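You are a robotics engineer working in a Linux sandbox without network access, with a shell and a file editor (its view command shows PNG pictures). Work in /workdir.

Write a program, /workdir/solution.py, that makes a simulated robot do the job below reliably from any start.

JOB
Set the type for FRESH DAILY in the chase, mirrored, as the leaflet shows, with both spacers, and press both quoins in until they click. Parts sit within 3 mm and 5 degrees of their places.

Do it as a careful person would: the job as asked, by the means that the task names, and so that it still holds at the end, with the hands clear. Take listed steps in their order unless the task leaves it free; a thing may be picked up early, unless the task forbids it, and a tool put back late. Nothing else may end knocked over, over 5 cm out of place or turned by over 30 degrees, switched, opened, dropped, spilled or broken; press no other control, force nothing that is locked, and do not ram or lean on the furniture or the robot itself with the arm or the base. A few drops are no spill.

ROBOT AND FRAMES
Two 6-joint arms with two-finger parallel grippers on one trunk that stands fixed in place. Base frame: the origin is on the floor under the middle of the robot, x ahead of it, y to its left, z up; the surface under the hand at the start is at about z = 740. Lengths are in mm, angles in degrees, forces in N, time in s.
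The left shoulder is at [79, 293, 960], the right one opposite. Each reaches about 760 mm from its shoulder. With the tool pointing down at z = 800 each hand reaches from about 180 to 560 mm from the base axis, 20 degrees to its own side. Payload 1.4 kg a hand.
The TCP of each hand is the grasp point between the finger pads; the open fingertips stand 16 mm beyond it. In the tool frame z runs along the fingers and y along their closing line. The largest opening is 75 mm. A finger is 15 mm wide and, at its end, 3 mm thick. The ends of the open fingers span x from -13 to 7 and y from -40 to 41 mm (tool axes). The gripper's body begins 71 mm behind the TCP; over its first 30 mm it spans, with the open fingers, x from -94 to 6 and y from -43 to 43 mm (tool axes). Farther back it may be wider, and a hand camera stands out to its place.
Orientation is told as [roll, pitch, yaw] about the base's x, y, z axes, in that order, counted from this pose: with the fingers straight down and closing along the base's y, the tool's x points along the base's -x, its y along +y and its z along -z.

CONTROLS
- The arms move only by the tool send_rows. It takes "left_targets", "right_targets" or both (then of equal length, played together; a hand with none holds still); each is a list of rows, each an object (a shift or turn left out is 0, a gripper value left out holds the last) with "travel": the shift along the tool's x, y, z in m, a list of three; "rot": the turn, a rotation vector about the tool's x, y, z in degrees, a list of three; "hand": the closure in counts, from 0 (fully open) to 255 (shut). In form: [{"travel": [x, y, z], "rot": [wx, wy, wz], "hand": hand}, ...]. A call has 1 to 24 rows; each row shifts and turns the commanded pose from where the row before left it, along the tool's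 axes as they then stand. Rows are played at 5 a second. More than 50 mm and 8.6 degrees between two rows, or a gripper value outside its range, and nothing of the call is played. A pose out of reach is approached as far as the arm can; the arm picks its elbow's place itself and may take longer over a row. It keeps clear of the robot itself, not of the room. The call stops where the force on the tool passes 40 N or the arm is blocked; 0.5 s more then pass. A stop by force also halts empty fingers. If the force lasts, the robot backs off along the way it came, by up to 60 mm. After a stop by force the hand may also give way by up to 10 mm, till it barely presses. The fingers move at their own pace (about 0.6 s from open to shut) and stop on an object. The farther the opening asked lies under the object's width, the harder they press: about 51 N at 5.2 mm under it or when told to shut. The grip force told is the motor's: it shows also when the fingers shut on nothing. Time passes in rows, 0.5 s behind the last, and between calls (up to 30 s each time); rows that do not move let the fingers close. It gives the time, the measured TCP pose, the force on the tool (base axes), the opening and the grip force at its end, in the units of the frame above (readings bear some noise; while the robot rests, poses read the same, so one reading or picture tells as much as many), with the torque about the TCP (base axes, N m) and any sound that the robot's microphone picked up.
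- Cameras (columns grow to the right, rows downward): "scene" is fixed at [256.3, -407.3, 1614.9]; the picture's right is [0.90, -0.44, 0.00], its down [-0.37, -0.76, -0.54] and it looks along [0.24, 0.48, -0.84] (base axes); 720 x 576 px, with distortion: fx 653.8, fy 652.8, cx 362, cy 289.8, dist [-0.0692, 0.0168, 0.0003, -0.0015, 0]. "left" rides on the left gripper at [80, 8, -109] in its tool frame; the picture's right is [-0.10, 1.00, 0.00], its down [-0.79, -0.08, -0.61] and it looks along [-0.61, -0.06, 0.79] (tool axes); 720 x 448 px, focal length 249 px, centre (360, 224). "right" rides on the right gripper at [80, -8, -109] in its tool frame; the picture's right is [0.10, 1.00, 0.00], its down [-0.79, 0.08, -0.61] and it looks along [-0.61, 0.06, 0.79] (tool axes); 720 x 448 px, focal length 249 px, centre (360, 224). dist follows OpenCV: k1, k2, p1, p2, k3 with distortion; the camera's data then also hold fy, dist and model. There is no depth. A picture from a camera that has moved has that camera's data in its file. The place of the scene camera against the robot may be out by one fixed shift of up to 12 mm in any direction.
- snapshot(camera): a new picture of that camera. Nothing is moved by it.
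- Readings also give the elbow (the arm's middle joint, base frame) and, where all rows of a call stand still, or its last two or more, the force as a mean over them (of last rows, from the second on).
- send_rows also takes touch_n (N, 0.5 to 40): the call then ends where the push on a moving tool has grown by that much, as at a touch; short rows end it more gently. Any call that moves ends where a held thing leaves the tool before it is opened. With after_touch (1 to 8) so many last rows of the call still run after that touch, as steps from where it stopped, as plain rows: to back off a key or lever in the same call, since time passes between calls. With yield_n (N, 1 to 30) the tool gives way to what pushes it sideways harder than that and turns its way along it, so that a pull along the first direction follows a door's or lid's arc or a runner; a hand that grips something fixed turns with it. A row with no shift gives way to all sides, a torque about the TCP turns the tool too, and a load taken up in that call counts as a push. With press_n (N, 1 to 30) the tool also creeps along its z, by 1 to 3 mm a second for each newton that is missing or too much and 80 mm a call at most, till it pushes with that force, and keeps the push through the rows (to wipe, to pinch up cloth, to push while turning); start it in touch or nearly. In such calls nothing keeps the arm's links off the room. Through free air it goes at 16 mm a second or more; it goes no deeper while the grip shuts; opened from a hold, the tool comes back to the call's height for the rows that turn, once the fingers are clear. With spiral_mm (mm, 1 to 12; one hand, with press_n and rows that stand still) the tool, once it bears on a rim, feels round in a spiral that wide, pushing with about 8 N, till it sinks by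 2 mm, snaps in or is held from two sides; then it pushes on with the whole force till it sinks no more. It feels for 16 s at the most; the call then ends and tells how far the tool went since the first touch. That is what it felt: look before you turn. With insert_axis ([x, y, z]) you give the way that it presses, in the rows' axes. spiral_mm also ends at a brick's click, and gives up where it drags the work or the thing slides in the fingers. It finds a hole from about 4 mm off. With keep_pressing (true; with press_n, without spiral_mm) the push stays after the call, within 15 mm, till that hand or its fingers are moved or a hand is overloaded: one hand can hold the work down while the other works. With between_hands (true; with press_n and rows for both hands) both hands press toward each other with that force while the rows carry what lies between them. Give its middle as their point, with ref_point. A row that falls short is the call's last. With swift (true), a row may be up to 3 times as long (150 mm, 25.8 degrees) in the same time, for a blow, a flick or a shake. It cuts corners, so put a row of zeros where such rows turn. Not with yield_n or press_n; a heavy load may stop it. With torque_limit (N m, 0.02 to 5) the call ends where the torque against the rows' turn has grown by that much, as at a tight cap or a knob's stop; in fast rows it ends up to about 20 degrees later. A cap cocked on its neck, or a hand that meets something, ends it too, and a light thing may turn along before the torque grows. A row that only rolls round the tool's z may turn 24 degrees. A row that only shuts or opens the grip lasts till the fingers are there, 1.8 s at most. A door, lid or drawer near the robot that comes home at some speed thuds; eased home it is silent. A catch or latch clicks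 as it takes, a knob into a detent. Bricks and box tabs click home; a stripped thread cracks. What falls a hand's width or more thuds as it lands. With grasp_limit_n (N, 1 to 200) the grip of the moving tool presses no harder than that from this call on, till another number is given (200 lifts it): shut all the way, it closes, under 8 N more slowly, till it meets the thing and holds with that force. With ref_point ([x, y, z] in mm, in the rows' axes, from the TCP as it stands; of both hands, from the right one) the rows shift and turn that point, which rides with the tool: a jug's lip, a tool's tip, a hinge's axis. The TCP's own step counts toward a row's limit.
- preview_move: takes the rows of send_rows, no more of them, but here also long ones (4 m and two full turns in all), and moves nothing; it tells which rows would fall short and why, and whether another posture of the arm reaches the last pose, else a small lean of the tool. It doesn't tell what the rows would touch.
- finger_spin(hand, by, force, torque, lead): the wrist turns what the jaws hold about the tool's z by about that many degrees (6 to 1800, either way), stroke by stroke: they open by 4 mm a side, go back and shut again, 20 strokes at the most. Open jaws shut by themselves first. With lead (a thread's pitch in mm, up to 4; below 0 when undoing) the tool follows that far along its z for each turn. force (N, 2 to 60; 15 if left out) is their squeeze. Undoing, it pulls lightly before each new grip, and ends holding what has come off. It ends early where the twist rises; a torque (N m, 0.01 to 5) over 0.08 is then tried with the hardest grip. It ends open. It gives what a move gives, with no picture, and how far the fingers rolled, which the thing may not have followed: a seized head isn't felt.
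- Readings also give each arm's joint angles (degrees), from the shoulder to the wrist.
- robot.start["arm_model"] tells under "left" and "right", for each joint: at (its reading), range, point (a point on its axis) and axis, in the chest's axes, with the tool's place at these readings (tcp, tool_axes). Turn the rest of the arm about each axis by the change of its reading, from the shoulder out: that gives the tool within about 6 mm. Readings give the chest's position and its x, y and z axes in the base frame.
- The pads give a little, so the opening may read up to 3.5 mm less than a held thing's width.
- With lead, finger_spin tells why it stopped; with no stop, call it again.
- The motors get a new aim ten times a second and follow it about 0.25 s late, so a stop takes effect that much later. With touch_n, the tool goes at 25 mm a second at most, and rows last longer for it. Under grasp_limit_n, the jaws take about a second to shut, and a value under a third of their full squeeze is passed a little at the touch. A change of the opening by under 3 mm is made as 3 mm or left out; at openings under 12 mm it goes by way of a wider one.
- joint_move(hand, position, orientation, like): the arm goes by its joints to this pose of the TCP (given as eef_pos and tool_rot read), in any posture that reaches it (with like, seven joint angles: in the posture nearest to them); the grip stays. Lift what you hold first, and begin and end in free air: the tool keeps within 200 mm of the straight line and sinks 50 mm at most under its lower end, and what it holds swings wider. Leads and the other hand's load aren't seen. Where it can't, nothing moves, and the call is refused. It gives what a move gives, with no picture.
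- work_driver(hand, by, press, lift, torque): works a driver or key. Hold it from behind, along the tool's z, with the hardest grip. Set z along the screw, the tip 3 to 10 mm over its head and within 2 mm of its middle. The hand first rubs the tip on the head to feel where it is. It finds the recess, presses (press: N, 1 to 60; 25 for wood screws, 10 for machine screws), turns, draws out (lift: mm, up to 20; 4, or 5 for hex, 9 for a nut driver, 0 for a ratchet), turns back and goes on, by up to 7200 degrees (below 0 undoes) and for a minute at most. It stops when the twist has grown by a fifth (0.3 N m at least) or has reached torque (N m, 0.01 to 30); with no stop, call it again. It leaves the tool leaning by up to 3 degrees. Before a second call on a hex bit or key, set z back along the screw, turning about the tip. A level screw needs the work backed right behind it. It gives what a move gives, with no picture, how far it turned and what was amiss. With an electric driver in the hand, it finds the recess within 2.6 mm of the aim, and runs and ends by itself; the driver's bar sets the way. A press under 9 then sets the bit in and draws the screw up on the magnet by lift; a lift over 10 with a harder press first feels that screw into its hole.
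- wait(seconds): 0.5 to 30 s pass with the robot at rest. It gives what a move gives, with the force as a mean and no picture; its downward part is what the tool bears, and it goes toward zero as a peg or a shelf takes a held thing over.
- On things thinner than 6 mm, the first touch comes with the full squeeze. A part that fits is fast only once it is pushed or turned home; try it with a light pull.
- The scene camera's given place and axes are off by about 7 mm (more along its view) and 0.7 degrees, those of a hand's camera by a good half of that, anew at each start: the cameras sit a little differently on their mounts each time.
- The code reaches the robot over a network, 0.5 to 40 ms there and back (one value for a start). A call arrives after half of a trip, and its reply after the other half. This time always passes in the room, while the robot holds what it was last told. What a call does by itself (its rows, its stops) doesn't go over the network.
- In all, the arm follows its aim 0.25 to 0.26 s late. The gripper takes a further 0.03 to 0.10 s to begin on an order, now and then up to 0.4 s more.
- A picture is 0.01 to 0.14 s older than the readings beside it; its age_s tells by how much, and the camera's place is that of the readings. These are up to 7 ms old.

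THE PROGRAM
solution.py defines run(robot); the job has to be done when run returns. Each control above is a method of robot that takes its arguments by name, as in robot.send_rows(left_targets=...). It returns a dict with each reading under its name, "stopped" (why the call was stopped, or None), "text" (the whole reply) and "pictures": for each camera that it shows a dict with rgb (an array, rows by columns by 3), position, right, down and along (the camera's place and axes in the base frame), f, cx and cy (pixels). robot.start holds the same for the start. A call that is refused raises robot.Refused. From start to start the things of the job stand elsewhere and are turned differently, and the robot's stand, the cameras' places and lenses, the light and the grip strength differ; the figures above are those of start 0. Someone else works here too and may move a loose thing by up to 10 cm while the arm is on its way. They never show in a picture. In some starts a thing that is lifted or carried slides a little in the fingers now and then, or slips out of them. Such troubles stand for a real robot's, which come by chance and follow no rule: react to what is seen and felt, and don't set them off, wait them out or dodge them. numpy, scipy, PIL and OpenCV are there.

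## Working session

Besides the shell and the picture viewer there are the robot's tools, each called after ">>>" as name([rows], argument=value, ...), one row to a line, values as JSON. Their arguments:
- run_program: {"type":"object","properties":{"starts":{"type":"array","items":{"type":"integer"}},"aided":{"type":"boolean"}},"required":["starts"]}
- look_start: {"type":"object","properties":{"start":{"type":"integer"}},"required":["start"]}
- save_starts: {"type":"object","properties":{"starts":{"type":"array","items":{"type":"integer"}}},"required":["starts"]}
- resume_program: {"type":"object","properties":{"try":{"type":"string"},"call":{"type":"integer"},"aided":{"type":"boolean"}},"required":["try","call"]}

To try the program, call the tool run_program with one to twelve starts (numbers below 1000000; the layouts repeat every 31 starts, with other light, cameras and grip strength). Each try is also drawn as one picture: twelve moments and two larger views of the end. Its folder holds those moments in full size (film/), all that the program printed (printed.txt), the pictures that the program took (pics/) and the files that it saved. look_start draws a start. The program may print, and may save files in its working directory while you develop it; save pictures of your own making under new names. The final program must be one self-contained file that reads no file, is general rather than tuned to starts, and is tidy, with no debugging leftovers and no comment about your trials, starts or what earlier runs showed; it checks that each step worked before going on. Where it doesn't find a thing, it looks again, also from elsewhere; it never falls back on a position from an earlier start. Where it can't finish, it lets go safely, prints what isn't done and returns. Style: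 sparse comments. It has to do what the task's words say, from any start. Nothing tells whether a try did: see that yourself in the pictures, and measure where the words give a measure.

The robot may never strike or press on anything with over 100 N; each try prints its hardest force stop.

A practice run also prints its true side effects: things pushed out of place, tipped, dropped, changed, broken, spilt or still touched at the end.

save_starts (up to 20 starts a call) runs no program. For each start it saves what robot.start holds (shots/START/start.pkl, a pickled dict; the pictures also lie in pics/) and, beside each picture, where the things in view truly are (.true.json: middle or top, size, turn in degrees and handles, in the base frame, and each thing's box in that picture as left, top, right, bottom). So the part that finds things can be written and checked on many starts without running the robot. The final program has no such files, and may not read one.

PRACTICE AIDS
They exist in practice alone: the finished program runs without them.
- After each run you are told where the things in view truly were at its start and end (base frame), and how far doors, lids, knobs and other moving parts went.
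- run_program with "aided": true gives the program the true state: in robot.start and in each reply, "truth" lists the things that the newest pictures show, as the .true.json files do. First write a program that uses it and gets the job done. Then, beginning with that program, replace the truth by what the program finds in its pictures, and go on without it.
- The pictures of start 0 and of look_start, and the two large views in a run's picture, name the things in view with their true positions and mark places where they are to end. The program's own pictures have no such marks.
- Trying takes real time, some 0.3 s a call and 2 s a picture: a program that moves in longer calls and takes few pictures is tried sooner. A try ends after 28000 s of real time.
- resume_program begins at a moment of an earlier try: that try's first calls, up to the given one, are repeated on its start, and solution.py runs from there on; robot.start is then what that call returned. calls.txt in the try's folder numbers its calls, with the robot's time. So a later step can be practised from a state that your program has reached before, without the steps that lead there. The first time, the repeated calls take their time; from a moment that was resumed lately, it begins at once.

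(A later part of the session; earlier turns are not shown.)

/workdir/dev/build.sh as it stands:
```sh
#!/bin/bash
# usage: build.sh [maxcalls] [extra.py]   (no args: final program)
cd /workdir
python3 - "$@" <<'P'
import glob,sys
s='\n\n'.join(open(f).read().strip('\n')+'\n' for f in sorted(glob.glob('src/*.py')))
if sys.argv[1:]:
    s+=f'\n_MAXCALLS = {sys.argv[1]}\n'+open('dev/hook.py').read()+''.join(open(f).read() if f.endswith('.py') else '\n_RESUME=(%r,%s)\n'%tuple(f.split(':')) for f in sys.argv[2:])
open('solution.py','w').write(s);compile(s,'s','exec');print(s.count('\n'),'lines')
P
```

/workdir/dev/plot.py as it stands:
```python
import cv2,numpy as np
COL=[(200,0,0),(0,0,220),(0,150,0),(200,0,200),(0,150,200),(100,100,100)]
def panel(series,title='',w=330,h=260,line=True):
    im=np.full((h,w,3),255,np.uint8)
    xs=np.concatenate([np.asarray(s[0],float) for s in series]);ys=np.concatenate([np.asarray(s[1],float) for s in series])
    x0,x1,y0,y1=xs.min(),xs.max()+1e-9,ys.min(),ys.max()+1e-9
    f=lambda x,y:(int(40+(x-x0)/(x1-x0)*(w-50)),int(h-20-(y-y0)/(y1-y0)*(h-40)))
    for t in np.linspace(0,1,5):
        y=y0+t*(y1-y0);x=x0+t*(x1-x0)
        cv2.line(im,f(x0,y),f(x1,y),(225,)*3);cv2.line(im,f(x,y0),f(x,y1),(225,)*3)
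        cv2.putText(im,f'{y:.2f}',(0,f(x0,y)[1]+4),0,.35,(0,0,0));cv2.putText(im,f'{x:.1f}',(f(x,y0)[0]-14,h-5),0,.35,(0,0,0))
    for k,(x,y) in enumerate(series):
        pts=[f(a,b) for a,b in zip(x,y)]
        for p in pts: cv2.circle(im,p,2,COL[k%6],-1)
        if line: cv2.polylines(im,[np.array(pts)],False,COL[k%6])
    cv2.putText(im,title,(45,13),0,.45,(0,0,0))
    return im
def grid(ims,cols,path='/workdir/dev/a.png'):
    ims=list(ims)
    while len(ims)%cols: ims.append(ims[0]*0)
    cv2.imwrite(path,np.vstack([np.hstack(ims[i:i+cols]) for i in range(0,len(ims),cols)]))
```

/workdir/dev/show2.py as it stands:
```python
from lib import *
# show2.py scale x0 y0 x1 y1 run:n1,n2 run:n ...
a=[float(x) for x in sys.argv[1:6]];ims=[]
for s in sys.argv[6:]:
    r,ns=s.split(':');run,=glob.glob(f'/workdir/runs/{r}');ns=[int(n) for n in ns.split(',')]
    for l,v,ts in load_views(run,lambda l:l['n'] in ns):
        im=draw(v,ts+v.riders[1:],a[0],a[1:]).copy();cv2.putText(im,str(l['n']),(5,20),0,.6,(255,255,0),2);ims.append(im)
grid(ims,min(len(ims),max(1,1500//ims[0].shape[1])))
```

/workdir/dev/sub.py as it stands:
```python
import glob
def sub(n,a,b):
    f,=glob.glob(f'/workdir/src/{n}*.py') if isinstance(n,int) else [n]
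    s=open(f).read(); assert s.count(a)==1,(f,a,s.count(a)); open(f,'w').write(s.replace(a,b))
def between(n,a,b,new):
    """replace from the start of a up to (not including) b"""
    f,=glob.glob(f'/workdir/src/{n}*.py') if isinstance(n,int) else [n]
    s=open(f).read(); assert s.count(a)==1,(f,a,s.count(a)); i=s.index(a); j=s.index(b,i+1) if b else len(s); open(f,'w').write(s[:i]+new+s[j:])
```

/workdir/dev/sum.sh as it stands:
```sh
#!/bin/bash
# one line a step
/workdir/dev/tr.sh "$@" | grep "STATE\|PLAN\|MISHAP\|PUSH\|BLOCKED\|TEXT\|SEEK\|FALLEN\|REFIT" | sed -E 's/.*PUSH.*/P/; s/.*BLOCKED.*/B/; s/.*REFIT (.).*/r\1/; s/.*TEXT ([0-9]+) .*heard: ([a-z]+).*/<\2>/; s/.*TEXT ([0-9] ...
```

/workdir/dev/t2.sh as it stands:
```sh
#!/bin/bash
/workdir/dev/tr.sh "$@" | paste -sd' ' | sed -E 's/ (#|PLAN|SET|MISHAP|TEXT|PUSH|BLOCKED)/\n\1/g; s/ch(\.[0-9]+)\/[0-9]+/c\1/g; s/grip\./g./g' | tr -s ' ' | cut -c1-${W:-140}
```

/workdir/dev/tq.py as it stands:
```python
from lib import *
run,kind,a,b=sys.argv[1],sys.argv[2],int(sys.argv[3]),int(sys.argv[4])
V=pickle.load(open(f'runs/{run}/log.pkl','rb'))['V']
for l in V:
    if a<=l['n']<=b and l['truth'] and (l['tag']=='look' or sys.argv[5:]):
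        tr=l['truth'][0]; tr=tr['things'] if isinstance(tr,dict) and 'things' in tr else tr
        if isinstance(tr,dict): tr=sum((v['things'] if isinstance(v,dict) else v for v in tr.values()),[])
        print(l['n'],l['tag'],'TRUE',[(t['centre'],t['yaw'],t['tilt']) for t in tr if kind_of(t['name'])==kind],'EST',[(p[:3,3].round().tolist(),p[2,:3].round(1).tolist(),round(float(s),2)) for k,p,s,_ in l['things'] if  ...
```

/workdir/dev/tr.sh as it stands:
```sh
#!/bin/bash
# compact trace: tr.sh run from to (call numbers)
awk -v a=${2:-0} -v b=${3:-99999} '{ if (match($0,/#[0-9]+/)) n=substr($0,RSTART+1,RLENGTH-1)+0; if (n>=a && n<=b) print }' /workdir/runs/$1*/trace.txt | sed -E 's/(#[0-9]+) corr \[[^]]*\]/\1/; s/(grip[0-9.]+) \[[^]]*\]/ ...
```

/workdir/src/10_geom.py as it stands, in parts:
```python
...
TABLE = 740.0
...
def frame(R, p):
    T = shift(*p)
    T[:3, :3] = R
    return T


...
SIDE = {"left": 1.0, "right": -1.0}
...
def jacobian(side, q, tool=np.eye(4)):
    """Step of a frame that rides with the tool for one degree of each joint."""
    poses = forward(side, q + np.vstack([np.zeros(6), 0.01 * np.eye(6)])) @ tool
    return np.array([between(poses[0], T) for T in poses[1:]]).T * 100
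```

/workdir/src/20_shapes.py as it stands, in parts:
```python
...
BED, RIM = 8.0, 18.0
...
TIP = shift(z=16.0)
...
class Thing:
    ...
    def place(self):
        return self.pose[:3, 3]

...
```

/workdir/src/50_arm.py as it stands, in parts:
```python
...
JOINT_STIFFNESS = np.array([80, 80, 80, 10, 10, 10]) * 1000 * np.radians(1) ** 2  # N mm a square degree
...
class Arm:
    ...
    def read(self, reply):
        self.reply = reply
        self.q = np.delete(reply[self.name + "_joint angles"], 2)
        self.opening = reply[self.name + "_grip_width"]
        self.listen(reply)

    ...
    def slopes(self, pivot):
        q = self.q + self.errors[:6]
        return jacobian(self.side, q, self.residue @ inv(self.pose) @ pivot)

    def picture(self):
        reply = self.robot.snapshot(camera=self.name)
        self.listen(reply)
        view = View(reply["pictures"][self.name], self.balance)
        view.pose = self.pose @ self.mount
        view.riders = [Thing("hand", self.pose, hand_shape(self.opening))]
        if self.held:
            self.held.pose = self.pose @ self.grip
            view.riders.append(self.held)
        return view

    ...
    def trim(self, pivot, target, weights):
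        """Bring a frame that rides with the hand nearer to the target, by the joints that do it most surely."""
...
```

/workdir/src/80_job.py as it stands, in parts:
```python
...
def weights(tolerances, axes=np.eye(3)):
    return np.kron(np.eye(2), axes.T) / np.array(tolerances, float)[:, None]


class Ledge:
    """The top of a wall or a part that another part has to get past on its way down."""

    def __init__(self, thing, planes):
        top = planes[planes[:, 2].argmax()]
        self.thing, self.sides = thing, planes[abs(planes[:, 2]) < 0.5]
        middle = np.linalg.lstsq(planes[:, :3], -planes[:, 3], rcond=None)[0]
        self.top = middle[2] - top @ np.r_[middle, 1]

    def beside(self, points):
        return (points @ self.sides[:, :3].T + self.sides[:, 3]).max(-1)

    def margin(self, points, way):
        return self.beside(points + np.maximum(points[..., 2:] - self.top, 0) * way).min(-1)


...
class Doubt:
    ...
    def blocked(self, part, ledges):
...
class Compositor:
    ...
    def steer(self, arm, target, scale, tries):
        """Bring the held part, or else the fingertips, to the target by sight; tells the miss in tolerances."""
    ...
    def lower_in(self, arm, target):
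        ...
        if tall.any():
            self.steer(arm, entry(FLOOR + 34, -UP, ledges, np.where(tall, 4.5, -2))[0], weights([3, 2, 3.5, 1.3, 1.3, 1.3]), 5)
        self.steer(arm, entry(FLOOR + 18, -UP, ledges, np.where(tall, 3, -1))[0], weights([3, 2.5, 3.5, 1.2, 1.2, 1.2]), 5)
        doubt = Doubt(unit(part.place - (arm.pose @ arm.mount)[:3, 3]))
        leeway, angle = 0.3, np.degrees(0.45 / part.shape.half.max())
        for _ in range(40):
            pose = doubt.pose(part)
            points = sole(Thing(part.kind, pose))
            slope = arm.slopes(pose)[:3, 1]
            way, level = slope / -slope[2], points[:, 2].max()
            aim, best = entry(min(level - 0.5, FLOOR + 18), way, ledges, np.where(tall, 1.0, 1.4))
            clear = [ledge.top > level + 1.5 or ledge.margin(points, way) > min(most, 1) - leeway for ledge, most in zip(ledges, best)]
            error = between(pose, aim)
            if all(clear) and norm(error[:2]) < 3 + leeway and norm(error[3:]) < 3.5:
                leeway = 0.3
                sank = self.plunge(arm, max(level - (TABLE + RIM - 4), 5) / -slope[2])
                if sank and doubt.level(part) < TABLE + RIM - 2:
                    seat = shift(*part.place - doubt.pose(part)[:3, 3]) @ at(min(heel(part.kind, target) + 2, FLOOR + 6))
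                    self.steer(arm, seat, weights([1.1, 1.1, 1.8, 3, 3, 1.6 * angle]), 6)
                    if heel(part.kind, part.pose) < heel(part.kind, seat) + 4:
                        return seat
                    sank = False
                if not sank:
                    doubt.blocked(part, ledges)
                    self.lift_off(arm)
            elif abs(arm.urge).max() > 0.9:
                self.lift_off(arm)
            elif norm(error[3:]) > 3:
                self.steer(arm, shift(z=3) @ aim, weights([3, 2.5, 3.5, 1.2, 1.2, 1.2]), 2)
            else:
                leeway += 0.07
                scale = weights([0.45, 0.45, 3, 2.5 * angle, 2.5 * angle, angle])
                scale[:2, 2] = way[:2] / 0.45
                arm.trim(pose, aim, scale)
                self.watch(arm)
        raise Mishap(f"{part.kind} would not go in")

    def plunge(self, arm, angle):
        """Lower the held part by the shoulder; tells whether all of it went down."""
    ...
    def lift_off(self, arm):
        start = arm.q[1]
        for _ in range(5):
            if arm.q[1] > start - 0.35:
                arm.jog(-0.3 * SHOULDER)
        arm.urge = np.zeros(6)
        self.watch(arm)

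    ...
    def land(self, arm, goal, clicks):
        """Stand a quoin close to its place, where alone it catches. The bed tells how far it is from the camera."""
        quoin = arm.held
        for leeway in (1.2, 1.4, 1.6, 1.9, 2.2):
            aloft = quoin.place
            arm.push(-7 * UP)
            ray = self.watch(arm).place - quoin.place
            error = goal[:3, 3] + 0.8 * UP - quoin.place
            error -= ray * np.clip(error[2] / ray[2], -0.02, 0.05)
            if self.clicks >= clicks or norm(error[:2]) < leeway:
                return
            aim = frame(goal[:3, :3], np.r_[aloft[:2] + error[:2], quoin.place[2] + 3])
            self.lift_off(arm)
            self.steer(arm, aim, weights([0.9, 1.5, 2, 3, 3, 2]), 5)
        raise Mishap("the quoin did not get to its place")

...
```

```bash
cd /workdir && W=110 dev/t2.sh 025_start3 122 232 | sed -E 's/ jog.*//; s/ steer.*//; s/ c\.[0-9]+ g\.[0-9]+ at//' | paste -sd' ' | cut -c1-2600; python3 dev/tq.py 025_start3 "long spacer" 122 232 1 | sed -E 's/ track TRUE//; s/EST.*//; s/\.0//g; s/[][(),]//g' | awk 'NR%2==0' | paste -sd'|'
```

```text
 #123 c.80 #125 c.81 #129 look left t=150 corr [-.3 0 2.4 -.2 0 -.2] H7 S7 L8 q6 c8 n 13 g.68 at [-.8 24.2 43.1 .1 -11.4 .1]  #131 [1.9 24.5 13.1 .8 -11.5 .7] #133 [2.4 21 13.4 0 -12 0] #135 [1.4 19 14.5 -.3 -11.8 -.1] #137 [-1.6 20 13.1 .5 -11.1 0] #139 [-.7 19.3 13.4 .5 -11.4 0] #141 [.3 18.9 9.3 1.1 -11.4 0] #143 [-1.6 19.3 8.6 1.5 -11.2 -.5] #145 [-1.7 19.2 8.5 1.8 -11.3 -.3] #147 [-1.2 19.1 4.8 2 -11.3 -.3] #149 [-1.2 19 4.4 2.4 -10.8 -.3] #151 [-1.2 18.9 4.3 2.6 -10.8 -.2]  BLOCKED [.3 0 .3 .4 -.1 -.5] 7 #156 [-1.9 18.9 8.2 2.6 -11 -.3] #158 [-1.8 18.8 7.5 2.8 -11.2 -.2] #160 [-1.2 18.6 4.3 2.8 -11.3 -.2] #162 [-2.1 17.5 8.1 .8 -10.9 -.8] #164 [-1.4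 18.3 7.8 1 -10.5 -.1] #166 [-1.3 18.7 7.5 1.2 -10.6 0] #168 [-1.6 19.2 9 1.4 -10.5 .1] #170 [-1.3 19 7.3 1.5 -10.5 .1] #172 [-1 18.9 5.6 1.6 -10.6 .1] #174 [-.9 18.9 5.6 1.6 -10.4 .2] #176 [-.9 18.8 6.1 1.6 -10.5 .2] #178 [-1.1 18.9 7.1 1.7 -10.3 .3] #180 [-.8 18.8 6.1 1.6 -10.4 .3] #182 [-1.1 19 8 1.6 -10.3 .3] #184 [-.8 18.9 6.2 1.6 -10.4 .3] #186 [-.8 19 5.8 1.6 -10.5 .4] #188 [-.8 19 6 1.6 -10.5 .3] #190 [-1 18.9 8.6 1.6 -10.6 .3] #192 [-1.2 19 8.2 1.6 -10.6 .3] #194 [-.9 18.9 5.8 1.6 -10.7 .3] #196 [-.9 19 5.9 1.5 -10.8 .3] #198 [-.9 19 6.1 1.5 -10.7 .3] #200 [-.9 18.9 6.8 1.5 -10.7 .3] #202 [-1.1 18.9 7.5 1.6 -10.7 .3] #204 [-.9 18.7 5.8 1.6 -10.7 .3] #206 [-.8 18.7 6.5 1.6 -10.7 .3] #208 [-.7 18.8 7 1.6 -10.5 .3] #210 [-.8 18.9 8.3 1.7 -10.5 .3] #212 [-.7 18.8 5.2 1.8 -10.3 .4] #214 [-.8 18.7 5.2 2 -10 .4] #216 [-.8 19 8.2 1.9 -10.2 .3] #218 [-.8 18.8 4.9 2.1 -10.2 .4] #220 [-1 19 5.5 1.8 -10 .1] #222 [-2.7 18.8 8.1 .5 -10.1 -1.3] #224 [-1.2 18.9 7.5 .5 -9.6 0] #226 [-1 18.9 7.9 .4 -9.7 0] #228 [-1.3 19 8 .5 -9.7 0]  MISHAP in step long spacer would not go in  #232 look left t=217 corr [-1.5 -.6 -1.5 -.1 -.5 -.1] H7 S7 L8 q6 c8 n 13 SET s[-1.8 -54 .2]8 STATE 232 PLAN long spacer left w18 tilt -24/10>-25/12 from [590.4 -17 805.5] to [591.7 -16.1 756.2]
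125 397 -98 746 -119 0 |131 592 -3 768 -89 12 |135 591 -9 770 -91 12 |139 589 -8 769 -91 11 |143 588 -8 764 -91 11 |147 589 -8 760 -91 11 |151 589 -8 760 -91 10 |158 588 -8 763 -91 11 |162 588 -10 764 -92 11 |166 588 -8 763 -91 10 |170 589 -8 763 -91 10 |174 589 -8 761 -91 10 |178 589 -8 763 -91 10 |182 589 -8 764 -91 10 |186 589 -8 761 -91 10 |190 589 -8 764 -91 10 |194 589 -8 761 -91 10 |198 589 -8 762 -91 11 |202 589 -8 763 -91 10 |206 589 -8 762 -91 10 |210 589 -8 764 -91 10 |214 589 -8 761 -91 10 |218 589 -8 761 -91 10 |222 587 -8 764 -92 10 |226 589 -8 763 -91 10 |232 look TRUE 589 -8 807 -91 10 
```

```bash
cd /workdir && cat > dev/lslope.py <<'E'
from lib import *
out=[]
for run in sorted(sum((glob.glob(f'runs/{r}_start*') for r in sys.argv[1:]),[])):
    T=open(run+'/trace.txt').read(); V=pickle.load(open(run+'/log.pkl','rb'))['V']; idx={l['n']:i for i,l in enumerate(V)}
    for m in re.finditer(r'PUSH \[[^\]]*-7\.\][^\n]*\n(?:  TEXT[^\n]*\n)?\s*#(\d+)',T):
        i=idx[int(m[1])]; a,b=V[i-1],V[i]
        if not(a['held'] and b['held']): continue
        J=jacobian(SIDE[a['arm']],a['q'],TIP)[:3]; r=J@(J[2]/JOINT_STIFFNESS); d=b['held'][1][:3,3]-a['held'][1][:3,3]
        out.append((*d,*(r[:2]/r[2]),*(J[:2,1]/J[2,1])))
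o=np.array(out); print(len(o),'drop',o[:,2].mean(),o[:,2].std())
for k in (0,1):
    for name,c in (('compl',3+k),('shoulder',5+k)):
        x=o[:,2]*o[:,c]; g=x@o[:,k]/(x@x); print(k,name,'slope range',o[:,c].min().round(2),o[:,c].max().round(2),'gain %.2f rms before %.2f after %.2f'%(g,np.sqrt((o[:,k]**2).mean()),(o[:,k]-g*x).std()))
E
python3 dev/lslope.py 023 024 025
```

```text
47 drop -2.590659201855335 2.1601759126696183
0 compl slope range 0.02 0.78 gain 0.63 rms before 1.74 after 1.28
0 shoulder slope range 0.27 0.5 gain 0.99 rms before 1.74 after 1.28
1 compl slope range -0.42 0.49 gain 0.36 rms before 0.62 after 0.44
1 shoulder slope range -0.27 0.25 gain 0.70 rms before 0.62 after 0.50
```

```bash
cd /workdir && W=130 dev/t2.sh 025_start3 166 200 | sed -E 's/ c\.[0-9]+ g\.[0-9]+ at//' ; python3 dev/show2.py 5 290 130 420 230 025_start3:182,186
```

```text
#166 [-1.3 18.7 7.5 1.2 -10.6 0] jog [0 -.3 0 .3 .2 0] [0 -.1 0 .3 .1 0] 
#168 [-1.6 19.2 9 1.4 -10.5 .1] jog [0 .7 0 0 0 0] [0 .3 0 -.3 0 0] 
#170 [-1.3 19 7.3 1.5 -10.5 .1] jog [0 .7 0 0 0 0] [0 .3 -.2 -.2 0 0] 
#172 [-1 18.9 5.6 1.6 -10.6 .1] jog [0 -.4 0 .4 0 .2] [.1 0 -.3 .3 0 .1] 
#174 [-.9 18.9 5.6 1.6 -10.4 .2] jog [0 -.4 0 .4 0 0] [.1 -.1 0 .1 0 0] 
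#176 [-.9 18.8 6.1 1.6 -10.5 .2] jog [0 -.4 0 .4 0 .1] [0 -.1 -.1 .2 0 .1] 
#178 [-1.1 18.9 7.1 1.7 -10.3 .3] jog [0 .7 0 0 0 0] [0 .2 .4 -.4 0 0] 
#180 [-.8 18.8 6.1 1.6 -10.4 .3] jog [0 -.4 0 .4 0 0] [-.2 -.5 .2 .1 0 0] 
#182 [-1.1 19 8 1.6 -10.3 .3] jog [0 .7 0 0 0 0] [0 .3 .1 -.4 0 0] 
#184 [-.8 18.9 6.2 1.6 -10.4 .3] jog [0 -.4 0 .4 0 0] [0 -.2 .3 -.4 0 0] 
#186 [-.8 19 5.8 1.6 -10.5 .4] jog [0 -.4 0 .4 0 0] [0 -.1 .1 0 0 0] 
#188 [-.8 19 6 1.6 -10.5 .3] jog [0 -.4 0 .4 0 -.1] [0 -.3 -.1 .4 0 -.1] 
#190 [-1 18.9 8.6 1.6 -10.6 .3] jog [0 .7 0 0 0 0] [0 .2 .1 -.1 0 .1] 
#192 [-1.2 19 8.2 1.6 -10.6 .3] jog [0 .8 0 0 0 0] [.1 .3 .1 -.4 0 0] 
#194 [-.9 18.9 5.8 1.6 -10.7 .3] jog [0 -.4 0 .4 0 0] [0 -.4 .4 -.4 0 0] 
#196 [-.9 19 5.9 1.5 -10.8 .3] jog [0 -.4 0 .4 0 0] [0 0 0 .1 0 0] 
#198 [-.9 19 6.1 1.5 -10.7 .3] jog [0 -.4 0 .4 0 0] [.1 0 -.2 .3 0 0] 
#200 [-.9 18.9 6.8 1.5 -10.7 .3] jog [0 -.4 0 .4 0 0] [0 -.1 -.1 .1 0 0]
```

View /workdir/dev/a.png

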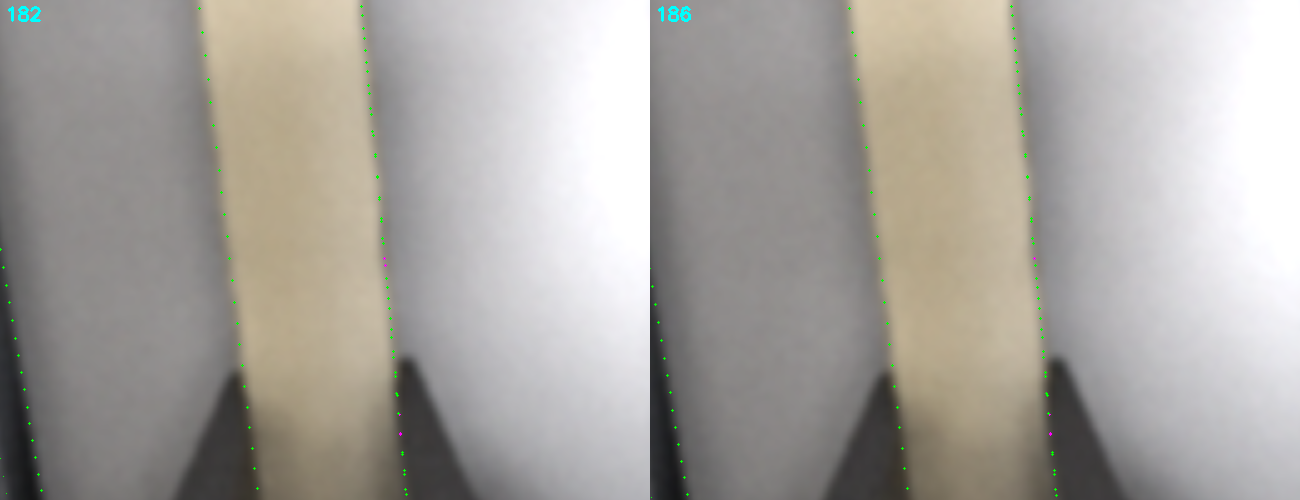

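```bash
cd /workdir && python3 - <<'E'
import sys
sys.path.insert(0,'dev')
from sub import *
sub(80,'''class Ledge:''','''def slanted(tolerances, way):
    """Weights for tolerances round a line that goes down this way."""
    return weights(tolerances) @ (np.eye(6) + np.outer(np.r_[way[:2], 0, 0, 0, 0], np.eye(6)[2]))


class Ledge:''')
sub(50,'''    def picture(self):''','''    def descent(self, pivot):
        """The way that the shoulder alone takes a frame for each millimetre down, and the millimetres to a degree."""
        slope = self.slopes(pivot)[:3, 1]
        return slope / -slope[2], -slope[2]

    def picture(self):''')
sub(80,'''            slope = arm.slopes(pose)[:3, 1]
            way, level = slope / -slope[2], points[:, 2].max()
''','''            (way, rate), level = arm.descent(pose), points[:, 2].max()
''')
sub(80,'''                leeway = 0.3
                sank = self.plunge(arm, max(level - (TABLE + RIM - 4), 5) / -slope[2])
''','''                sank = self.plunge(arm, max(level - (TABLE + RIM - 4), 5) / rate)
''')
sub(80,'''                if not sank:
                    doubt.blocked(part, ledges)
''','''                if not sank:
                    leeway = 0.3
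                    doubt.blocked(part, ledges)
''')
sub(80,'''                scale = weights([0.45, 0.45, 3, 2.5 * angle, 2.5 * angle, angle])
                scale[:2, 2] = way[:2] / 0.45
                arm.trim(pose, aim, scale)
''','''                arm.trim(pose, aim, slanted([0.45, 0.45, 3, 2.5 * angle, 2.5 * angle, angle], way))
''')
sub(80,'''        for leeway in (1.2, 1.4, 1.6, 1.9, 2.2):
            aloft = quoin.place
''','''        for leeway in np.linspace(1.2, 2.4, 7):
''')
sub(80,'''            aim = frame(goal[:3, :3], np.r_[aloft[:2] + error[:2], quoin.place[2] + 3])
            self.lift_off(arm)
            self.steer(arm, aim, weights([0.9, 1.5, 2, 3, 3, 2]), 5)
''','''            way = arm.descent(quoin.pose)[0]
            aim = frame(goal[:3, :3], quoin.place + (*error[:2], 0) - 3.5 * way)
            self.lift_off(arm)
            self.steer(arm, aim, slanted([0.8, 1.5, 2, 3, 3, 2], way), 5)
''')
E
bash dev/build.sh 2000 && mkdir -p bak/026 && cp src/*.py bak/026/
```

```text
2158 lines
```

>>> run_program(starts=[3,23,24,9,10,12], aided=true)

```text
start 3: the program ran to its end; ended at 1193 s after 1039 calls; force stops 0; side effects: none; picture: runs/026_start3/film.png
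truly, at the start (base frame, mm): letter f block middle [601.0, -206.0, 754.0], turned 85.0 degrees; letter r block middle [582.0, 275.0, 754.0], turned -88.0 degrees; letter e block middle [489.0, -245.0, 754.0], turned 123.0 degrees; letter s block middle [396.0, 43.0, 754.0], turned -80.0 degrees; letter h block middle [404.0, 120.0, 754.0], turned 132.0 degrees; letter d block middle [354.0, 308.0, 754.0], turned -113.0 degrees; letter a block middle [685.0, 243.0, 754.0], turned -154.0 degrees; letter i block middle [549.0, -270.0, 754.0], turned 141.0 degrees; letter l block middle [460.0, -15.0, 754.0], turned -72.0 degrees; letter y block middle [597.0, 200.0, 754.0], turned 66.0 degrees; long spacer middle [416.0, -147.0, 746.0], turned -178.0 degrees; short spacer middle [408.0, -42.0, 746.0], turned -171.0 degrees; spring quoin middle [496.0, -70.0, 749.0], turned 2.0 degrees; spring quoin middle [521.0, -144.0, 749.0], turned 75.0 degrees; letter t block middle [470.0, 207.0, 754.0], turned -96.0 degrees; letter p block middle [395.0, -198.0, 754.0], turned -90.0 degrees
truly, at the end (base frame, mm): letter f block middle [618.0, -63.0, 762.0], turned -90.0 degrees; letter r block middle [618.0, -39.0, 762.0], turned -90.0 degrees; letter e block middle [618.0, -14.0, 762.0], turned -90.0 degrees; letter s block middle [618.0, 10.0, 762.0], turned -90.0 degrees; letter h block middle [618.0, 37.0, 762.0], turned 90.0 degrees; letter d block middle [563.0, -61.0, 762.0], turned -90.0 degrees; letter a block middle [563.0, -32.0, 762.0], turned -90.0 degrees; letter i block middle [564.0, -10.0, 762.0], turned 90.0 degrees; letter l block middle [563.0, 9.0, 762.0], turned -90.0 degrees; letter y block middle [562.0, 36.0, 762.0], turned -90.0 degrees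; long spacer middle [591.0, -8.0, 754.0], turned -90.0 degrees; short spacer middle [590.0, -81.0, 754.0], turned 90.0 degrees; spring quoin middle [567.0, -98.0, 760.0], turned 89.0 degrees; spring quoin middle [613.0, -98.0, 760.0], turned 90.0 degrees; letter p block middle [395.0, -198.0, 754.0], turned -90.0 degrees; letter t block middle [470.0, 207.0, 754.0], turned -96.0 degrees
cpu 176

start 23: the program ran to its end; ended at 3708 s after 2000 calls; force stops 0; side effects: none; picture: runs/026_start23/film.png
truly, at the start (base frame, mm): letter f block middle [432.0, -79.0, 754.0], turned 28.0 degrees; letter r block middle [659.0, 93.0, 754.0], turned -109.0 degrees; letter e block middle [676.0, -85.0, 754.0], turned -20.0 degrees; letter s block middle [541.0, 225.0, 754.0], turned 28.0 degrees; letter h block middle [362.0, 128.0, 754.0], turned 159.0 degrees; letter d block middle [473.0, 109.0, 754.0], turned 29.0 degrees; letter a block middle [394.0, 253.0, 754.0], turned -151.0 degrees; letter i block middle [653.0, -243.0, 754.0], turned 98.0 degrees; letter l block middle [492.0, -98.0, 754.0], turned -85.0 degrees; letter y block middle [619.0, 194.0, 754.0], turned -97.0 degrees; long spacer middle [502.0, -195.0, 746.0], turned -10.0 degrees; short spacer middle [381.0, 21.0, 746.0], turned 141.0 degrees; spring quoin middle [522.0, -263.0, 749.0], turned -147.0 degrees; spring quoin middle [351.0, -146.0, 749.0], turned -85.0 degrees; letter t block middle [470.0, 207.0, 754.0], turned -96.0 degrees; letter p block middle [395.0, -198.0, 754.0], turned -90.0 degrees
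truly, at the end (base frame, mm): letter f block middle [617.0, -29.0, 762.0], turned -99.0 degrees; letter r block middle [471.0, -160.0, 754.0], turned -152.0 degrees; letter e block middle [402.0, -1.0, 754.0], turned 30.0 degrees; letter s block middle [541.0, 225.0, 754.0], turned 28.0 degrees; letter h block middle [362.0, 128.0, 754.0], turned 159.0 degrees; letter d block middle [473.0, 109.0, 754.0], turned 29.0 degrees; letter a block middle [394.0, 253.0, 754.0], turned -151.0 degrees; letter i block middle [653.0, -243.0, 754.0], turned 98.0 degrees; letter l block middle [492.0, -98.0, 754.0], turned -85.0 degrees; letter y block middle [619.0, 194.0, 754.0], turned -97.0 degrees; long spacer middle [585.0, -9.0, 754.0], turned 86.0 degrees; short spacer middle [590.0, -92.0, 760.0], turned 78.0 degrees; spring quoin middle [522.0, -263.0, 749.0], turned -147.0 degrees; spring quoin middle [351.0, -146.0, 749.0], turned -85.0 degrees; letter p block middle [395.0, -198.0, 754.0], turned -90.0 degrees; letter t block middle [470.0, 207.0, 754.0], turned -96.0 degrees
Trying again: F was not gripped by its faces
stopped by limit
cpu 1126

start 24: the program ran to its end; ended at 1140 s after 1017 calls; force stops 0; side effects: none; picture: runs/026_start24/film.png
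truly, at the start (base frame, mm): letter f block middle [708.0, -268.0, 754.0], turned -74.0 degrees; letter r block middle [387.0, 219.0, 754.0], turned -38.0 degrees; letter e block middle [508.0, 23.0, 754.0], turned 150.0 degrees; letter s block middle [431.0, 119.0, 754.0], turned 136.0 degrees; letter h block middle [576.0, 182.0, 754.0], turned 80.0 degrees; letter d block middle [571.0, 254.0, 754.0], turned 107.0 degrees; letter a block middle [371.0, 21.0, 754.0], turned 69.0 degrees; letter i block middle [430.0, 22.0, 754.0], turned 85.0 degrees; letter l block middle [519.0, 88.0, 754.0], turned -22.0 degrees; letter y block middle [647.0, 148.0, 754.0], turned -24.0 degrees; long spacer middle [403.0, -130.0, 746.0], turned 14.0 degrees; short spacer middle [569.0, -273.0, 746.0], turned 82.0 degrees; spring quoin middle [520.0, -177.0, 749.0], turned -49.0 degrees; spring quoin middle [503.0, -99.0, 749.0], turned 25.0 degrees; letter p block middle [395.0, -198.0, 754.0], turned -90.0 degrees; letter t block middle [470.0, 207.0, 754.0], turned -96.0 degrees
truly, at the end (base frame, mm): letter f block middle [618.0, -63.0, 762.0], turned -90.0 degrees; letter r block middle [618.0, -39.0, 762.0], turned -90.0 degrees; letter e block middle [618.0, -14.0, 762.0], turned -90.0 degrees; letter s block middle [618.0, 10.0, 762.0], turned 90.0 degrees; letter h block middle [618.0, 37.0, 762.0], turned 90.0 degrees; letter d block middle [562.0, -61.0, 762.0], turned -90.0 degrees; letter a block middle [564.0, -32.0, 762.0], turned -90.0 degrees; letter i block middle [562.0, -10.0, 762.0], turned 90.0 degrees; letter l block middle [563.0, 9.0, 762.0], turned -90.0 degrees; letter y block middle [562.0, 36.0, 762.0], turned -89.0 degrees; long spacer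 middle [591.0, -9.0, 754.0], turned -90.0 degrees; short spacer middle [590.0, -81.0, 754.0], turned 90.0 degrees; spring quoin middle [567.0, -98.0, 760.0], turned -91.0 degrees; spring quoin middle [613.0, -98.0, 760.0], turned 90.0 degrees; letter p block middle [395.0, -198.0, 754.0], turned -90.0 degrees; letter t block middle [470.0, 207.0, 754.0], turned -96.0 degrees
Trying again: stopped in row 3 (left hand): the held thing left the tool; the commanded pose is now the measured one
Trying again: quoin is no longer where it was
cpu 166

start 9: the program ran to its end; ended at 1046 s after 1001 calls; force stops 0; side effects: none; picture: runs/026_start9/film.png
truly, at the start (base frame, mm): letter f block middle [386.0, -247.0, 754.0], turned -61.0 degrees; letter r block middle [415.0, -37.0, 754.0], turned 179.0 degrees; letter e block middle [445.0, -187.0, 754.0], turned -10.0 degrees; letter s block middle [436.0, 104.0, 754.0], turned -59.0 degrees; letter h block middle [346.0, 126.0, 754.0], turned -167.0 degrees; letter d block middle [519.0, 157.0, 754.0], turned 166.0 degrees; letter a block middle [276.0, 220.0, 754.0], turned -69.0 degrees; letter i block middle [370.0, -139.0, 754.0], turned -102.0 degrees; letter l block middle [475.0, 210.0, 754.0], turned 86.0 degrees; letter y block middle [607.0, 225.0, 754.0], turned 75.0 degrees; long spacer middle [365.0, -32.0, 746.0], turned -98.0 degrees; short spacer middle [274.0, 55.0, 746.0], turned 21.0 degrees; spring quoin middle [464.0, -271.0, 749.0], turned -79.0 degrees; spring quoin middle [537.0, -244.0, 749.0], turned 120.0 degrees; letter p block middle [295.0, -198.0, 754.0], turned -90.0 degrees; letter t block middle [370.0, 207.0, 754.0], turned -96.0 degrees
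truly, at the end (base frame, mm): letter f block middle [518.0, -63.0, 762.0], turned -90.0 degrees; letter r block middle [518.0, -39.0, 762.0], turned -90.0 degrees; letter e block middle [518.0, -14.0, 762.0], turned -90.0 degrees; letter s block middle [518.0, 10.0, 762.0], turned -90.0 degrees; letter h block middle [518.0, 36.0, 762.0], turned -90.0 degrees; letter d block middle [462.0, -60.0, 762.0], turned -90.0 degrees; letter a block middle [463.0, -32.0, 762.0], turned -90.0 degrees; letter i block middle [462.0, -9.0, 762.0], turned -90.0 degrees; letter l block middle [463.0, 9.0, 762.0], turned -90.0 degrees; letter y block middle [462.0, 36.0, 762.0], turned -89.0 degrees; long spacer middle [491.0, -8.0, 754.0], turned -90.0 degrees; short spacer middle [490.0, -81.0, 754.0], turned -90.0 degrees; spring quoin middle [513.0, -98.0, 760.0], turned -90.0 degrees; spring quoin middle [467.0, -98.0, 760.0], turned -90.0 degrees; letter t block middle [370.0, 207.0, 754.0], turned -96.0 degrees; letter p block middle [295.0, -198.0, 754.0], turned -90.0 degrees
Trying again: S would not go in
cpu 117

start 10: the program ran to its end; ended at 1706 s after 1824 calls; force stops 0; side effects: none; picture: runs/026_start10/film.png
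truly, at the start (base frame, mm): letter f block middle [420.0, -258.0, 754.0], turned 7.0 degrees; letter r block middle [542.0, 191.0, 754.0], turned 109.0 degrees; letter e block middle [640.0, -123.0, 754.0], turned -179.0 degrees; letter s block middle [357.0, 263.0, 754.0], turned -149.0 degrees; letter h block middle [437.0, 317.0, 754.0], turned 106.0 degrees; letter d block middle [466.0, 137.0, 754.0], turned 144.0 degrees; letter a block middle [626.0, 97.0, 754.0], turned -121.0 degrees; letter i block middle [359.0, -126.0, 754.0], turned 137.0 degrees; letter l block middle [605.0, 253.0, 754.0], turned 26.0 degrees; letter y block middle [382.0, 116.0, 754.0], turned 81.0 degrees; long spacer middle [386.0, -13.0, 746.0], turned 123.0 degrees; short spacer middle [408.0, -164.0, 746.0], turned 180.0 degrees; spring quoin middle [534.0, -228.0, 749.0], turned -2.0 degrees; spring quoin middle [484.0, -146.0, 749.0], turned 80.0 degrees; letter p block middle [345.0, -198.0, 754.0], turned -90.0 degrees; letter t block middle [420.0, 207.0, 754.0], turned -96.0 degrees
truly, at the end (base frame, mm): letter f block middle [568.0, -63.0, 762.0], turned -90.0 degrees; letter r block middle [568.0, -39.0, 762.0], turned -90.0 degrees; letter e block middle [568.0, -14.0, 762.0], turned -90.0 degrees; letter s block middle [568.0, 10.0, 762.0], turned -90.0 degrees; letter h block middle [568.0, 37.0, 762.0], turned -90.0 degrees; letter d block middle [513.0, -60.0, 762.0], turned -90.0 degrees; letter a block middle [513.0, -32.0, 762.0], turned -90.0 degrees; letter i block middle [513.0, -10.0, 762.0], turned 90.0 degrees; letter l block middle [513.0, 9.0, 762.0], turned -90.0 degrees; letter y block middle [513.0, 35.0, 762.0], turned -89.0 degrees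; long spacer middle [541.0, -8.0, 754.0], turned 90.0 degrees; short spacer middle [540.0, -81.0, 754.0], turned 90.0 degrees; spring quoin middle [517.0, -98.0, 760.0], turned -90.0 degrees; spring quoin middle [563.0, -98.0, 760.0], turned -90.0 degrees; letter p block middle [345.0, -198.0, 754.0], turned -90.0 degrees; letter t block middle [420.0, 207.0, 754.0], turned -96.0 degrees
Trying again: long spacer would not go in
Trying again: long spacer would not go in
Trying again: long spacer would not go in
Trying again: long spacer would not go in
Trying again: the picture does not show what it should
Trying again: long spacer would not go in
Trying again: stopped in row 8 (right hand): the held thing left the tool; the commanded pose is now the measured one
cpu 133

start 12: the program ran to its end; ended at 1016 s after 880 calls; force stops 0; side effects: none; picture: runs/026_start12/film.png
truly, at the start (base frame, mm): letter f block middle [289.0, -7.0, 754.0], turned 11.0 degrees; letter r block middle [314.0, 236.0, 754.0], turned 98.0 degrees; letter e block middle [423.0, -110.0, 754.0], turned -126.0 degrees; letter s block middle [589.0, 204.0, 754.0], turned -34.0 degrees; letter h block middle [578.0, 67.0, 754.0], turned 18.0 degrees; letter d block middle [586.0, 260.0, 754.0], turned 1.0 degrees; letter a block middle [438.0, 325.0, 754.0], turned 116.0 degrees; letter i block middle [345.0, -225.0, 754.0], turned -11.0 degrees; letter l block middle [391.0, 154.0, 754.0], turned 129.0 degrees; letter y block middle [359.0, 386.0, 754.0], turned 81.0 degrees; long spacer middle [309.0, 134.0, 746.0], turned -119.0 degrees; short spacer middle [305.0, -79.0, 746.0], turned 94.0 degrees; spring quoin middle [387.0, 46.0, 749.0], turned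 -172.0 degrees; spring quoin middle [544.0, -197.0, 749.0], turned 100.0 degrees; letter t block middle [370.0, 257.0, 754.0], turned -96.0 degrees; letter p block middle [295.0, -148.0, 754.0], turned -90.0 degrees
truly, at the end (base frame, mm): letter f block middle [518.0, -13.0, 762.0], turned -90.0 degrees; letter r block middle [518.0, 11.0, 762.0], turned -90.0 degrees; letter e block middle [518.0, 36.0, 762.0], turned -90.0 degrees; letter s block middle [518.0, 60.0, 762.0], turned -90.0 degrees; letter h block middle [518.0, 86.0, 762.0], turned -90.0 degrees; letter d block middle [464.0, -11.0, 762.0], turned -90.0 degrees; letter a block middle [462.0, 18.0, 762.0], turned -90.0 degrees; letter i block middle [462.0, 40.0, 762.0], turned 90.0 degrees; letter l block middle [463.0, 59.0, 762.0], turned -90.0 degrees; letter y block middle [463.0, 85.0, 762.0], turned -90.0 degrees; long spacer middle [491.0, 42.0, 754.0], turned -90.0 degrees; short spacer middle [491.0, -31.0, 754.0], turned 90.0 degrees; spring quoin middle [513.0, -48.0, 760.0], turned 89.0 degrees; spring quoin middle [467.0, -48.0, 760.0], turned -89.0 degrees; letter p block middle [295.0, -148.0, 754.0], turned -90.0 degrees; green work t-shirt middle [535.0, 653.0, 781.0], its own corners (two of the hem, then the upper outer ends) [[399.0, 697.0, 742.0], [535.0, 671.0, 741.0], [449.0, 576.0, 743.0], [465.0, 731.0, 741.0]], the middle of its top edge [674.0, 644.0, 749.0], 13% lying open
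Trying again: A is no longer where it was
Trying again: quoin was not gripped by its faces
cpu 126
```

```bash
cd /workdir; W=170 dev/sum.sh 026_start23 | head -24; grep "^SET" runs/026_start23/trace.txt | head -8 | tr -s ' ' | cut -c1-100; python3 dev/tq.py 026_start23 "short spacer" 40 260 | cut -c1-120 | head -12; echo; W=170 dev/sum.sh 026_start10 | head -16
```

```text
2 
22 short spacer rw14 20>20 381,24>589,-79 B B 
131 P rs 
152 SEEK short spacer [589.3 -79 754.5] FALLEN 161 ('short spacer', array([589.4, -83 , 754.5]), array([., -., 1.]), np.float64(.48), 186) 
161 short spacer rw14 20>20 589,-83>589,-79 
164 SEEK short spacer [589.4 -83 754.5] FALLEN 173 ('short spacer', array([589.4, -82.9, 754.5]), array([-., ., 1.]), np.float64(.49), 185) 
173 long spacer rw18 0>0 501,-191>400,30 ; rw18 -20>-20/8 400,30>589,-5 
202 long spacer rw18 -20>-20/8 400,33>589,-5 rs 
246 SEEK short spacer [589.3 -79 754.5] FALLEN 255 ('short spacer', array([589.4, -83.1, 754.5]), array([., -., 1.]), np.float64(.44), 186) 
255 short spacer rw14 20>20 589,-83>589,-79 
258 SEEK short spacer [589.4 -83.1 754.5] FALLEN 267 ('short spacer', array([589.4, -83.3, 754.5]), array([., -., 1.]), np.float64(.46), 184) 
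267 short spacer rw14 20>20 589,-83>589,-79 
270 SEEK short spacer [589.4 -83.3 754.5] FALLEN 279 ('short spacer', array([589.4, -83.3, 754.5]), array([-., -., 1.]), np.float64(.45), 184) 
279 short spacer rw14 20>20 589,-83>589,-79 
282 SEEK short spacer [589.4 -83.3 754.5] FALLEN 291 ('short spacer', array([589.3, -83.1, 754.5]), array([., -., 1.]), np.float64(.47), 183) 
291 short spacer rw14 20>20 589,-83>589,-79 
294 SEEK short spacer [589.3 -83.1 754.5] FALLEN 303 ('short spacer', array([589.5, -83.2, 754.5]), array([., -., 1.]), np.float64(.44), 184) 
303 short spacer rw14 20>20 589,-83>589,-79 
306 SEEK short spacer [589.5 -83.2 754.5] FALLEN 315 ('short spacer', array([589.2, -83.1, 754.5]), array([., -., 1.]), np.float64(.47), 186) 
315 short spacer rw14 20>20 589,-83>589,-79 
318 SEEK short spacer [589.2 -83.1 754.5] FALLEN 327 ('short spacer', array([589.4, -83.3, 754.5]), array([., -., 1.]), np.float64(.45), 186) 
327 short spacer rw14 20>20 589,-83>589,-79 
330 SEEK short spacer [589.4 -83.3 754.5] FALLEN 339 ('short spacer', array([589.4, -83.1, 754.5]), array([., -., 1.]), np.float64(.44), 186) 
SET s[ -0.3 -53.4 -0.5]7
SET 
SET l[-1.9 18.8 -1.1]9
SET l[-2.5 18.3 -1.3]8 s[ -0. -53.4 0. ]2 F[ 28.2 -36.4 -0.2]8
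SET l[-2.5 18.6 -1.3]7 s[ -0. -53.4 0. ]0 R[ 26.8 -12.9 0.7]6
SET l[-2.7 18.4 -1.4]9 s[ -0. -53.4 0. ]0 R[ 27.3 -20.1 -0.9]5
SET l[-5.7 18.3 -4.2]8 s[ 0.5 -54.1 0.5]1 R[ 27.3 -18.3 0.5]5
SET l[-5.7 18.4 -4.2]7 s[ 0.3 -54. 1.1]2 R[26.6 1.5 -8.1]5
44 look TRUE [([589.0, -82.0, 800.0], 89.0, 1)] EST []
131 look TRUE [([591.0, -83.0, 760.0], 88.0, 8)] EST [([588.0, -79.0, 754.0], [0.0, 0.0, 1.0], 0.6)]
136 look TRUE [([591.0, -83.0, 760.0], 88.0, 8)] EST [([589.0, -79.0, 754.0], [-0.0, -0.0, 1.0], 0.55)]
152 look TRUE [([590.0, -92.0, 760.0], 78.0, 7)] EST [([589.0, -79.0, 754.0], [-0.0, -0.0, 1.0], 0.08)]
155 look TRUE [([590.0, -92.0, 760.0], 78.0, 7)] EST []
158 look TRUE [([590.0, -92.0, 760.0], 78.0, 7)] EST []
161 look TRUE [([590.0, -92.0, 760.0], 78.0, 7)] EST []
164 look TRUE [([590.0, -92.0, 760.0], 78.0, 7)] EST []
167 look TRUE [([590.0, -92.0, 760.0], 78.0, 7)] EST []
170 look TRUE [([590.0, -92.0, 760.0], 78.0, 7)] EST []
173 look TRUE [([590.0, -92.0, 760.0], 78.0, 7)] EST []
176 look TRUE [([590.0, -92.0, 760.0], 78.0, 7)] EST [([589.0, -83.0, 754.0], [0.0, 0.0, 1.0], 0.46)]


2 
22 short spacer rw14 10>10 409,-162>544,-85 B B 
100 long spacer rw18 -20>-20 386,->546,-12 B B B B B !! step long spacer would not go in 
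248 long spacer rw18 -18/3>-17 543,-13>546,-12 B B B B B !! step long spacer would not go in 
371 ASIDE long spacer rw18 -17/2>-16 544,-13>380,0 
391 P 
411 long spacer rw18 -20>-20 381,->546,-12 B B B !! step long spacer would not go in 
531 long spacer rw18 -20/3>-22 548,-11>546,-12 B B B B B B B B B !! step long spacer would not go in 
674 ASIDE long spacer rw18 -22/1>-23 548,-12>380,0 
688 long spacer rw18 10>10/8 380,1>546,-12 B B B B B !! track the picture does not show what it should 
832 long spacer rw18 -1/12>-3 541,-16>380,0 ; lw18 10>10/12 380,0>546,-12 
850 long spacer lw18 10>10/12 382,1>546,-12 B B B B B B B B B B B B !! step long spacer would not go in 
1032 ASIDE long spacer lw18 11/13>14 545,-14>380,-10 
1044 P 
1062 long spacer rw18 10>10/8 379,-6>546,-12 <1074 stopped in row 8 (rhand): the held thing lthe tool; the comma> !! play stopped in row 8 (rhand): the held thing lthe  
```

```bash
cd /workdir && W=110 dev/t2.sh 026_start23 44 131 | sed -E 's/ jog.*//; s/ steer.*/S/; s/ c\.[0-9]+ g(\.[0-9]+) at/\1/' | paste -sd' ' | cut -c1-2300; python3 dev/tq.py 026_start23 "short spacer" 44 131 1 | sed -E 's/ track TRUE//; s/EST.*//; s/\.0//g; s/[][(),]//g' | awk 'NR%2==0' | paste -sd'|'; python3 dev/show2.py 3 240 60 470 260 026_start23:125,131,152,158
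```

```text
 #44 look right t=61 corr [-1.8 1.5 1 .2 .3 .1] R6 Y7 q5 A3 c9 n 14 g.43 at [-1.5 -54.5 45.3 .2 .4 -.5]  #46.35 [-.5 -55.4 11.9 -.3 .1 -.1] #48.35 [-1.9 -55.2 11.9 -.2 .4 -.1] #50.39 [.6 -53.4 17 .2 -.1 -.1]S #52.39 [2.7 -52.4 17.7 .5 -.4 -.1] #54.36 [.4 -53.5 10 .1 -.8 -.1] #56.35 [1.2 -53.3 9.6 .1 -1.5 -.1] #58.34 [1 -53.3 8.2 0 -1.8 -.1]  BLOCKED [-.1 0 .1 .1 0 0] 0 #63.41 [2.3 -53.2 12.4 0 -2.7 -.2] #65.40 [.9 -53.2 11.9 .1 -2.4 0] #67.33 [-.7 -53.6 6.7 -.1 -2.3 0] #69.35 [-.8 -53.6 6.7 -.1 -2.3 0] #71.41 [-.6 -53.4 7.6 -.1 -3.5 .2] #73.44 [-.6 -57.9 15 .5 -1.6 -.2] #75.42 [-2.8 -54.9 12.2 1.2 -.8 .4]S #77.49 [2.8 -51.8 14.1 1.9 -1.7 .1] #79.48 [.2 -53 13.3 1.6 -1.2 .1] #81.49 [-.5 -53.3 10.5 1.6 -1.4 .2] #83.49 [-.4 -53.1 10.3 1.6 -1.4 .2] #85.54 [-.1 -52.8 9.6 1.6 -1.8 .3]  BLOCKED [.9 0 -.5 .2 -.1 0] 7 #91.50 [3.2 -51.8 17.6 1.8 -2.3 .3] #93.51 [.9 -52.9 22.7 1.4 -1.5 .3] #95.53 [3.4 -52 26.5 1.6 -1.8 .4]S #97.53 [1.9 -52.1 16.2 1.6 -1.3 -.1] #99.53 [-.6 -53.2 15.7 1.4 -.7 -.1] #101.52 [1.5 -52.4 17.9 1.5 -1.1 .1] #103.50 [3.8 -51.6 10.5 1.5 -1 .1] #105.54 [-.2 -53.4 14.7 1.1 -.2 -.1] #107.48 [-1.9 -54.2 11.2 1 -.6 -.1] #109.51 [.1 -53.2 10.8 1.2 -1.2 -.2] #111.51 [.1 -53.2 10.7 1.2 -1.3 -.2] #113.49 [.5 -53.1 7.8 1.2 -1.5 -.1] #115.48 [.1 -53.2 7.8 1.1 -1.6 -.2] #117.49 [.1 -53.3 7.5 1.2 -1.6 0] #119.50 [-.2 -53.2 9.8 1.2 -1.5 -.1] #121.46 [-1 -53.6 6.8 1.2 -1.3 0] #123.48 [-1.2 -53.6 2.7 1.3 -1.8 0]S #125.45 [-1.2 -53.9 2.8 1.2 -2 -.1]  #131 look right t=122 corr [-1.1 -.5 -1.3 .1 .2 .2] R6 Y8 q4 I7 c9 n 14 SET s[-.3 -53.4 -.5]7 STATE 131
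46 590 -84 766 90 0 |50 592 -82 771 90 1 |54 592 -82 765 90 1 |58 592 -82 763 89 3 |65 592 -82 767 90 3 |69 591 -82 762 90 3 |73 590 -87 769 89 2 |77 594 -81 768 89 2 |81 591 -82 765 89 2 |85 591 -82 764 89 2 |93 592 -82 777 89 2 |97 593 -81 771 89 2 |101 593 -82 772 89 2 |105 590 -83 769 89 1 |109 591 -82 765 89 1 |113 592 -82 763 89 3 |117 592 -83 763 89 3 |121 590 -83 763 89 3 |125 591 -83 760 89 7 
```

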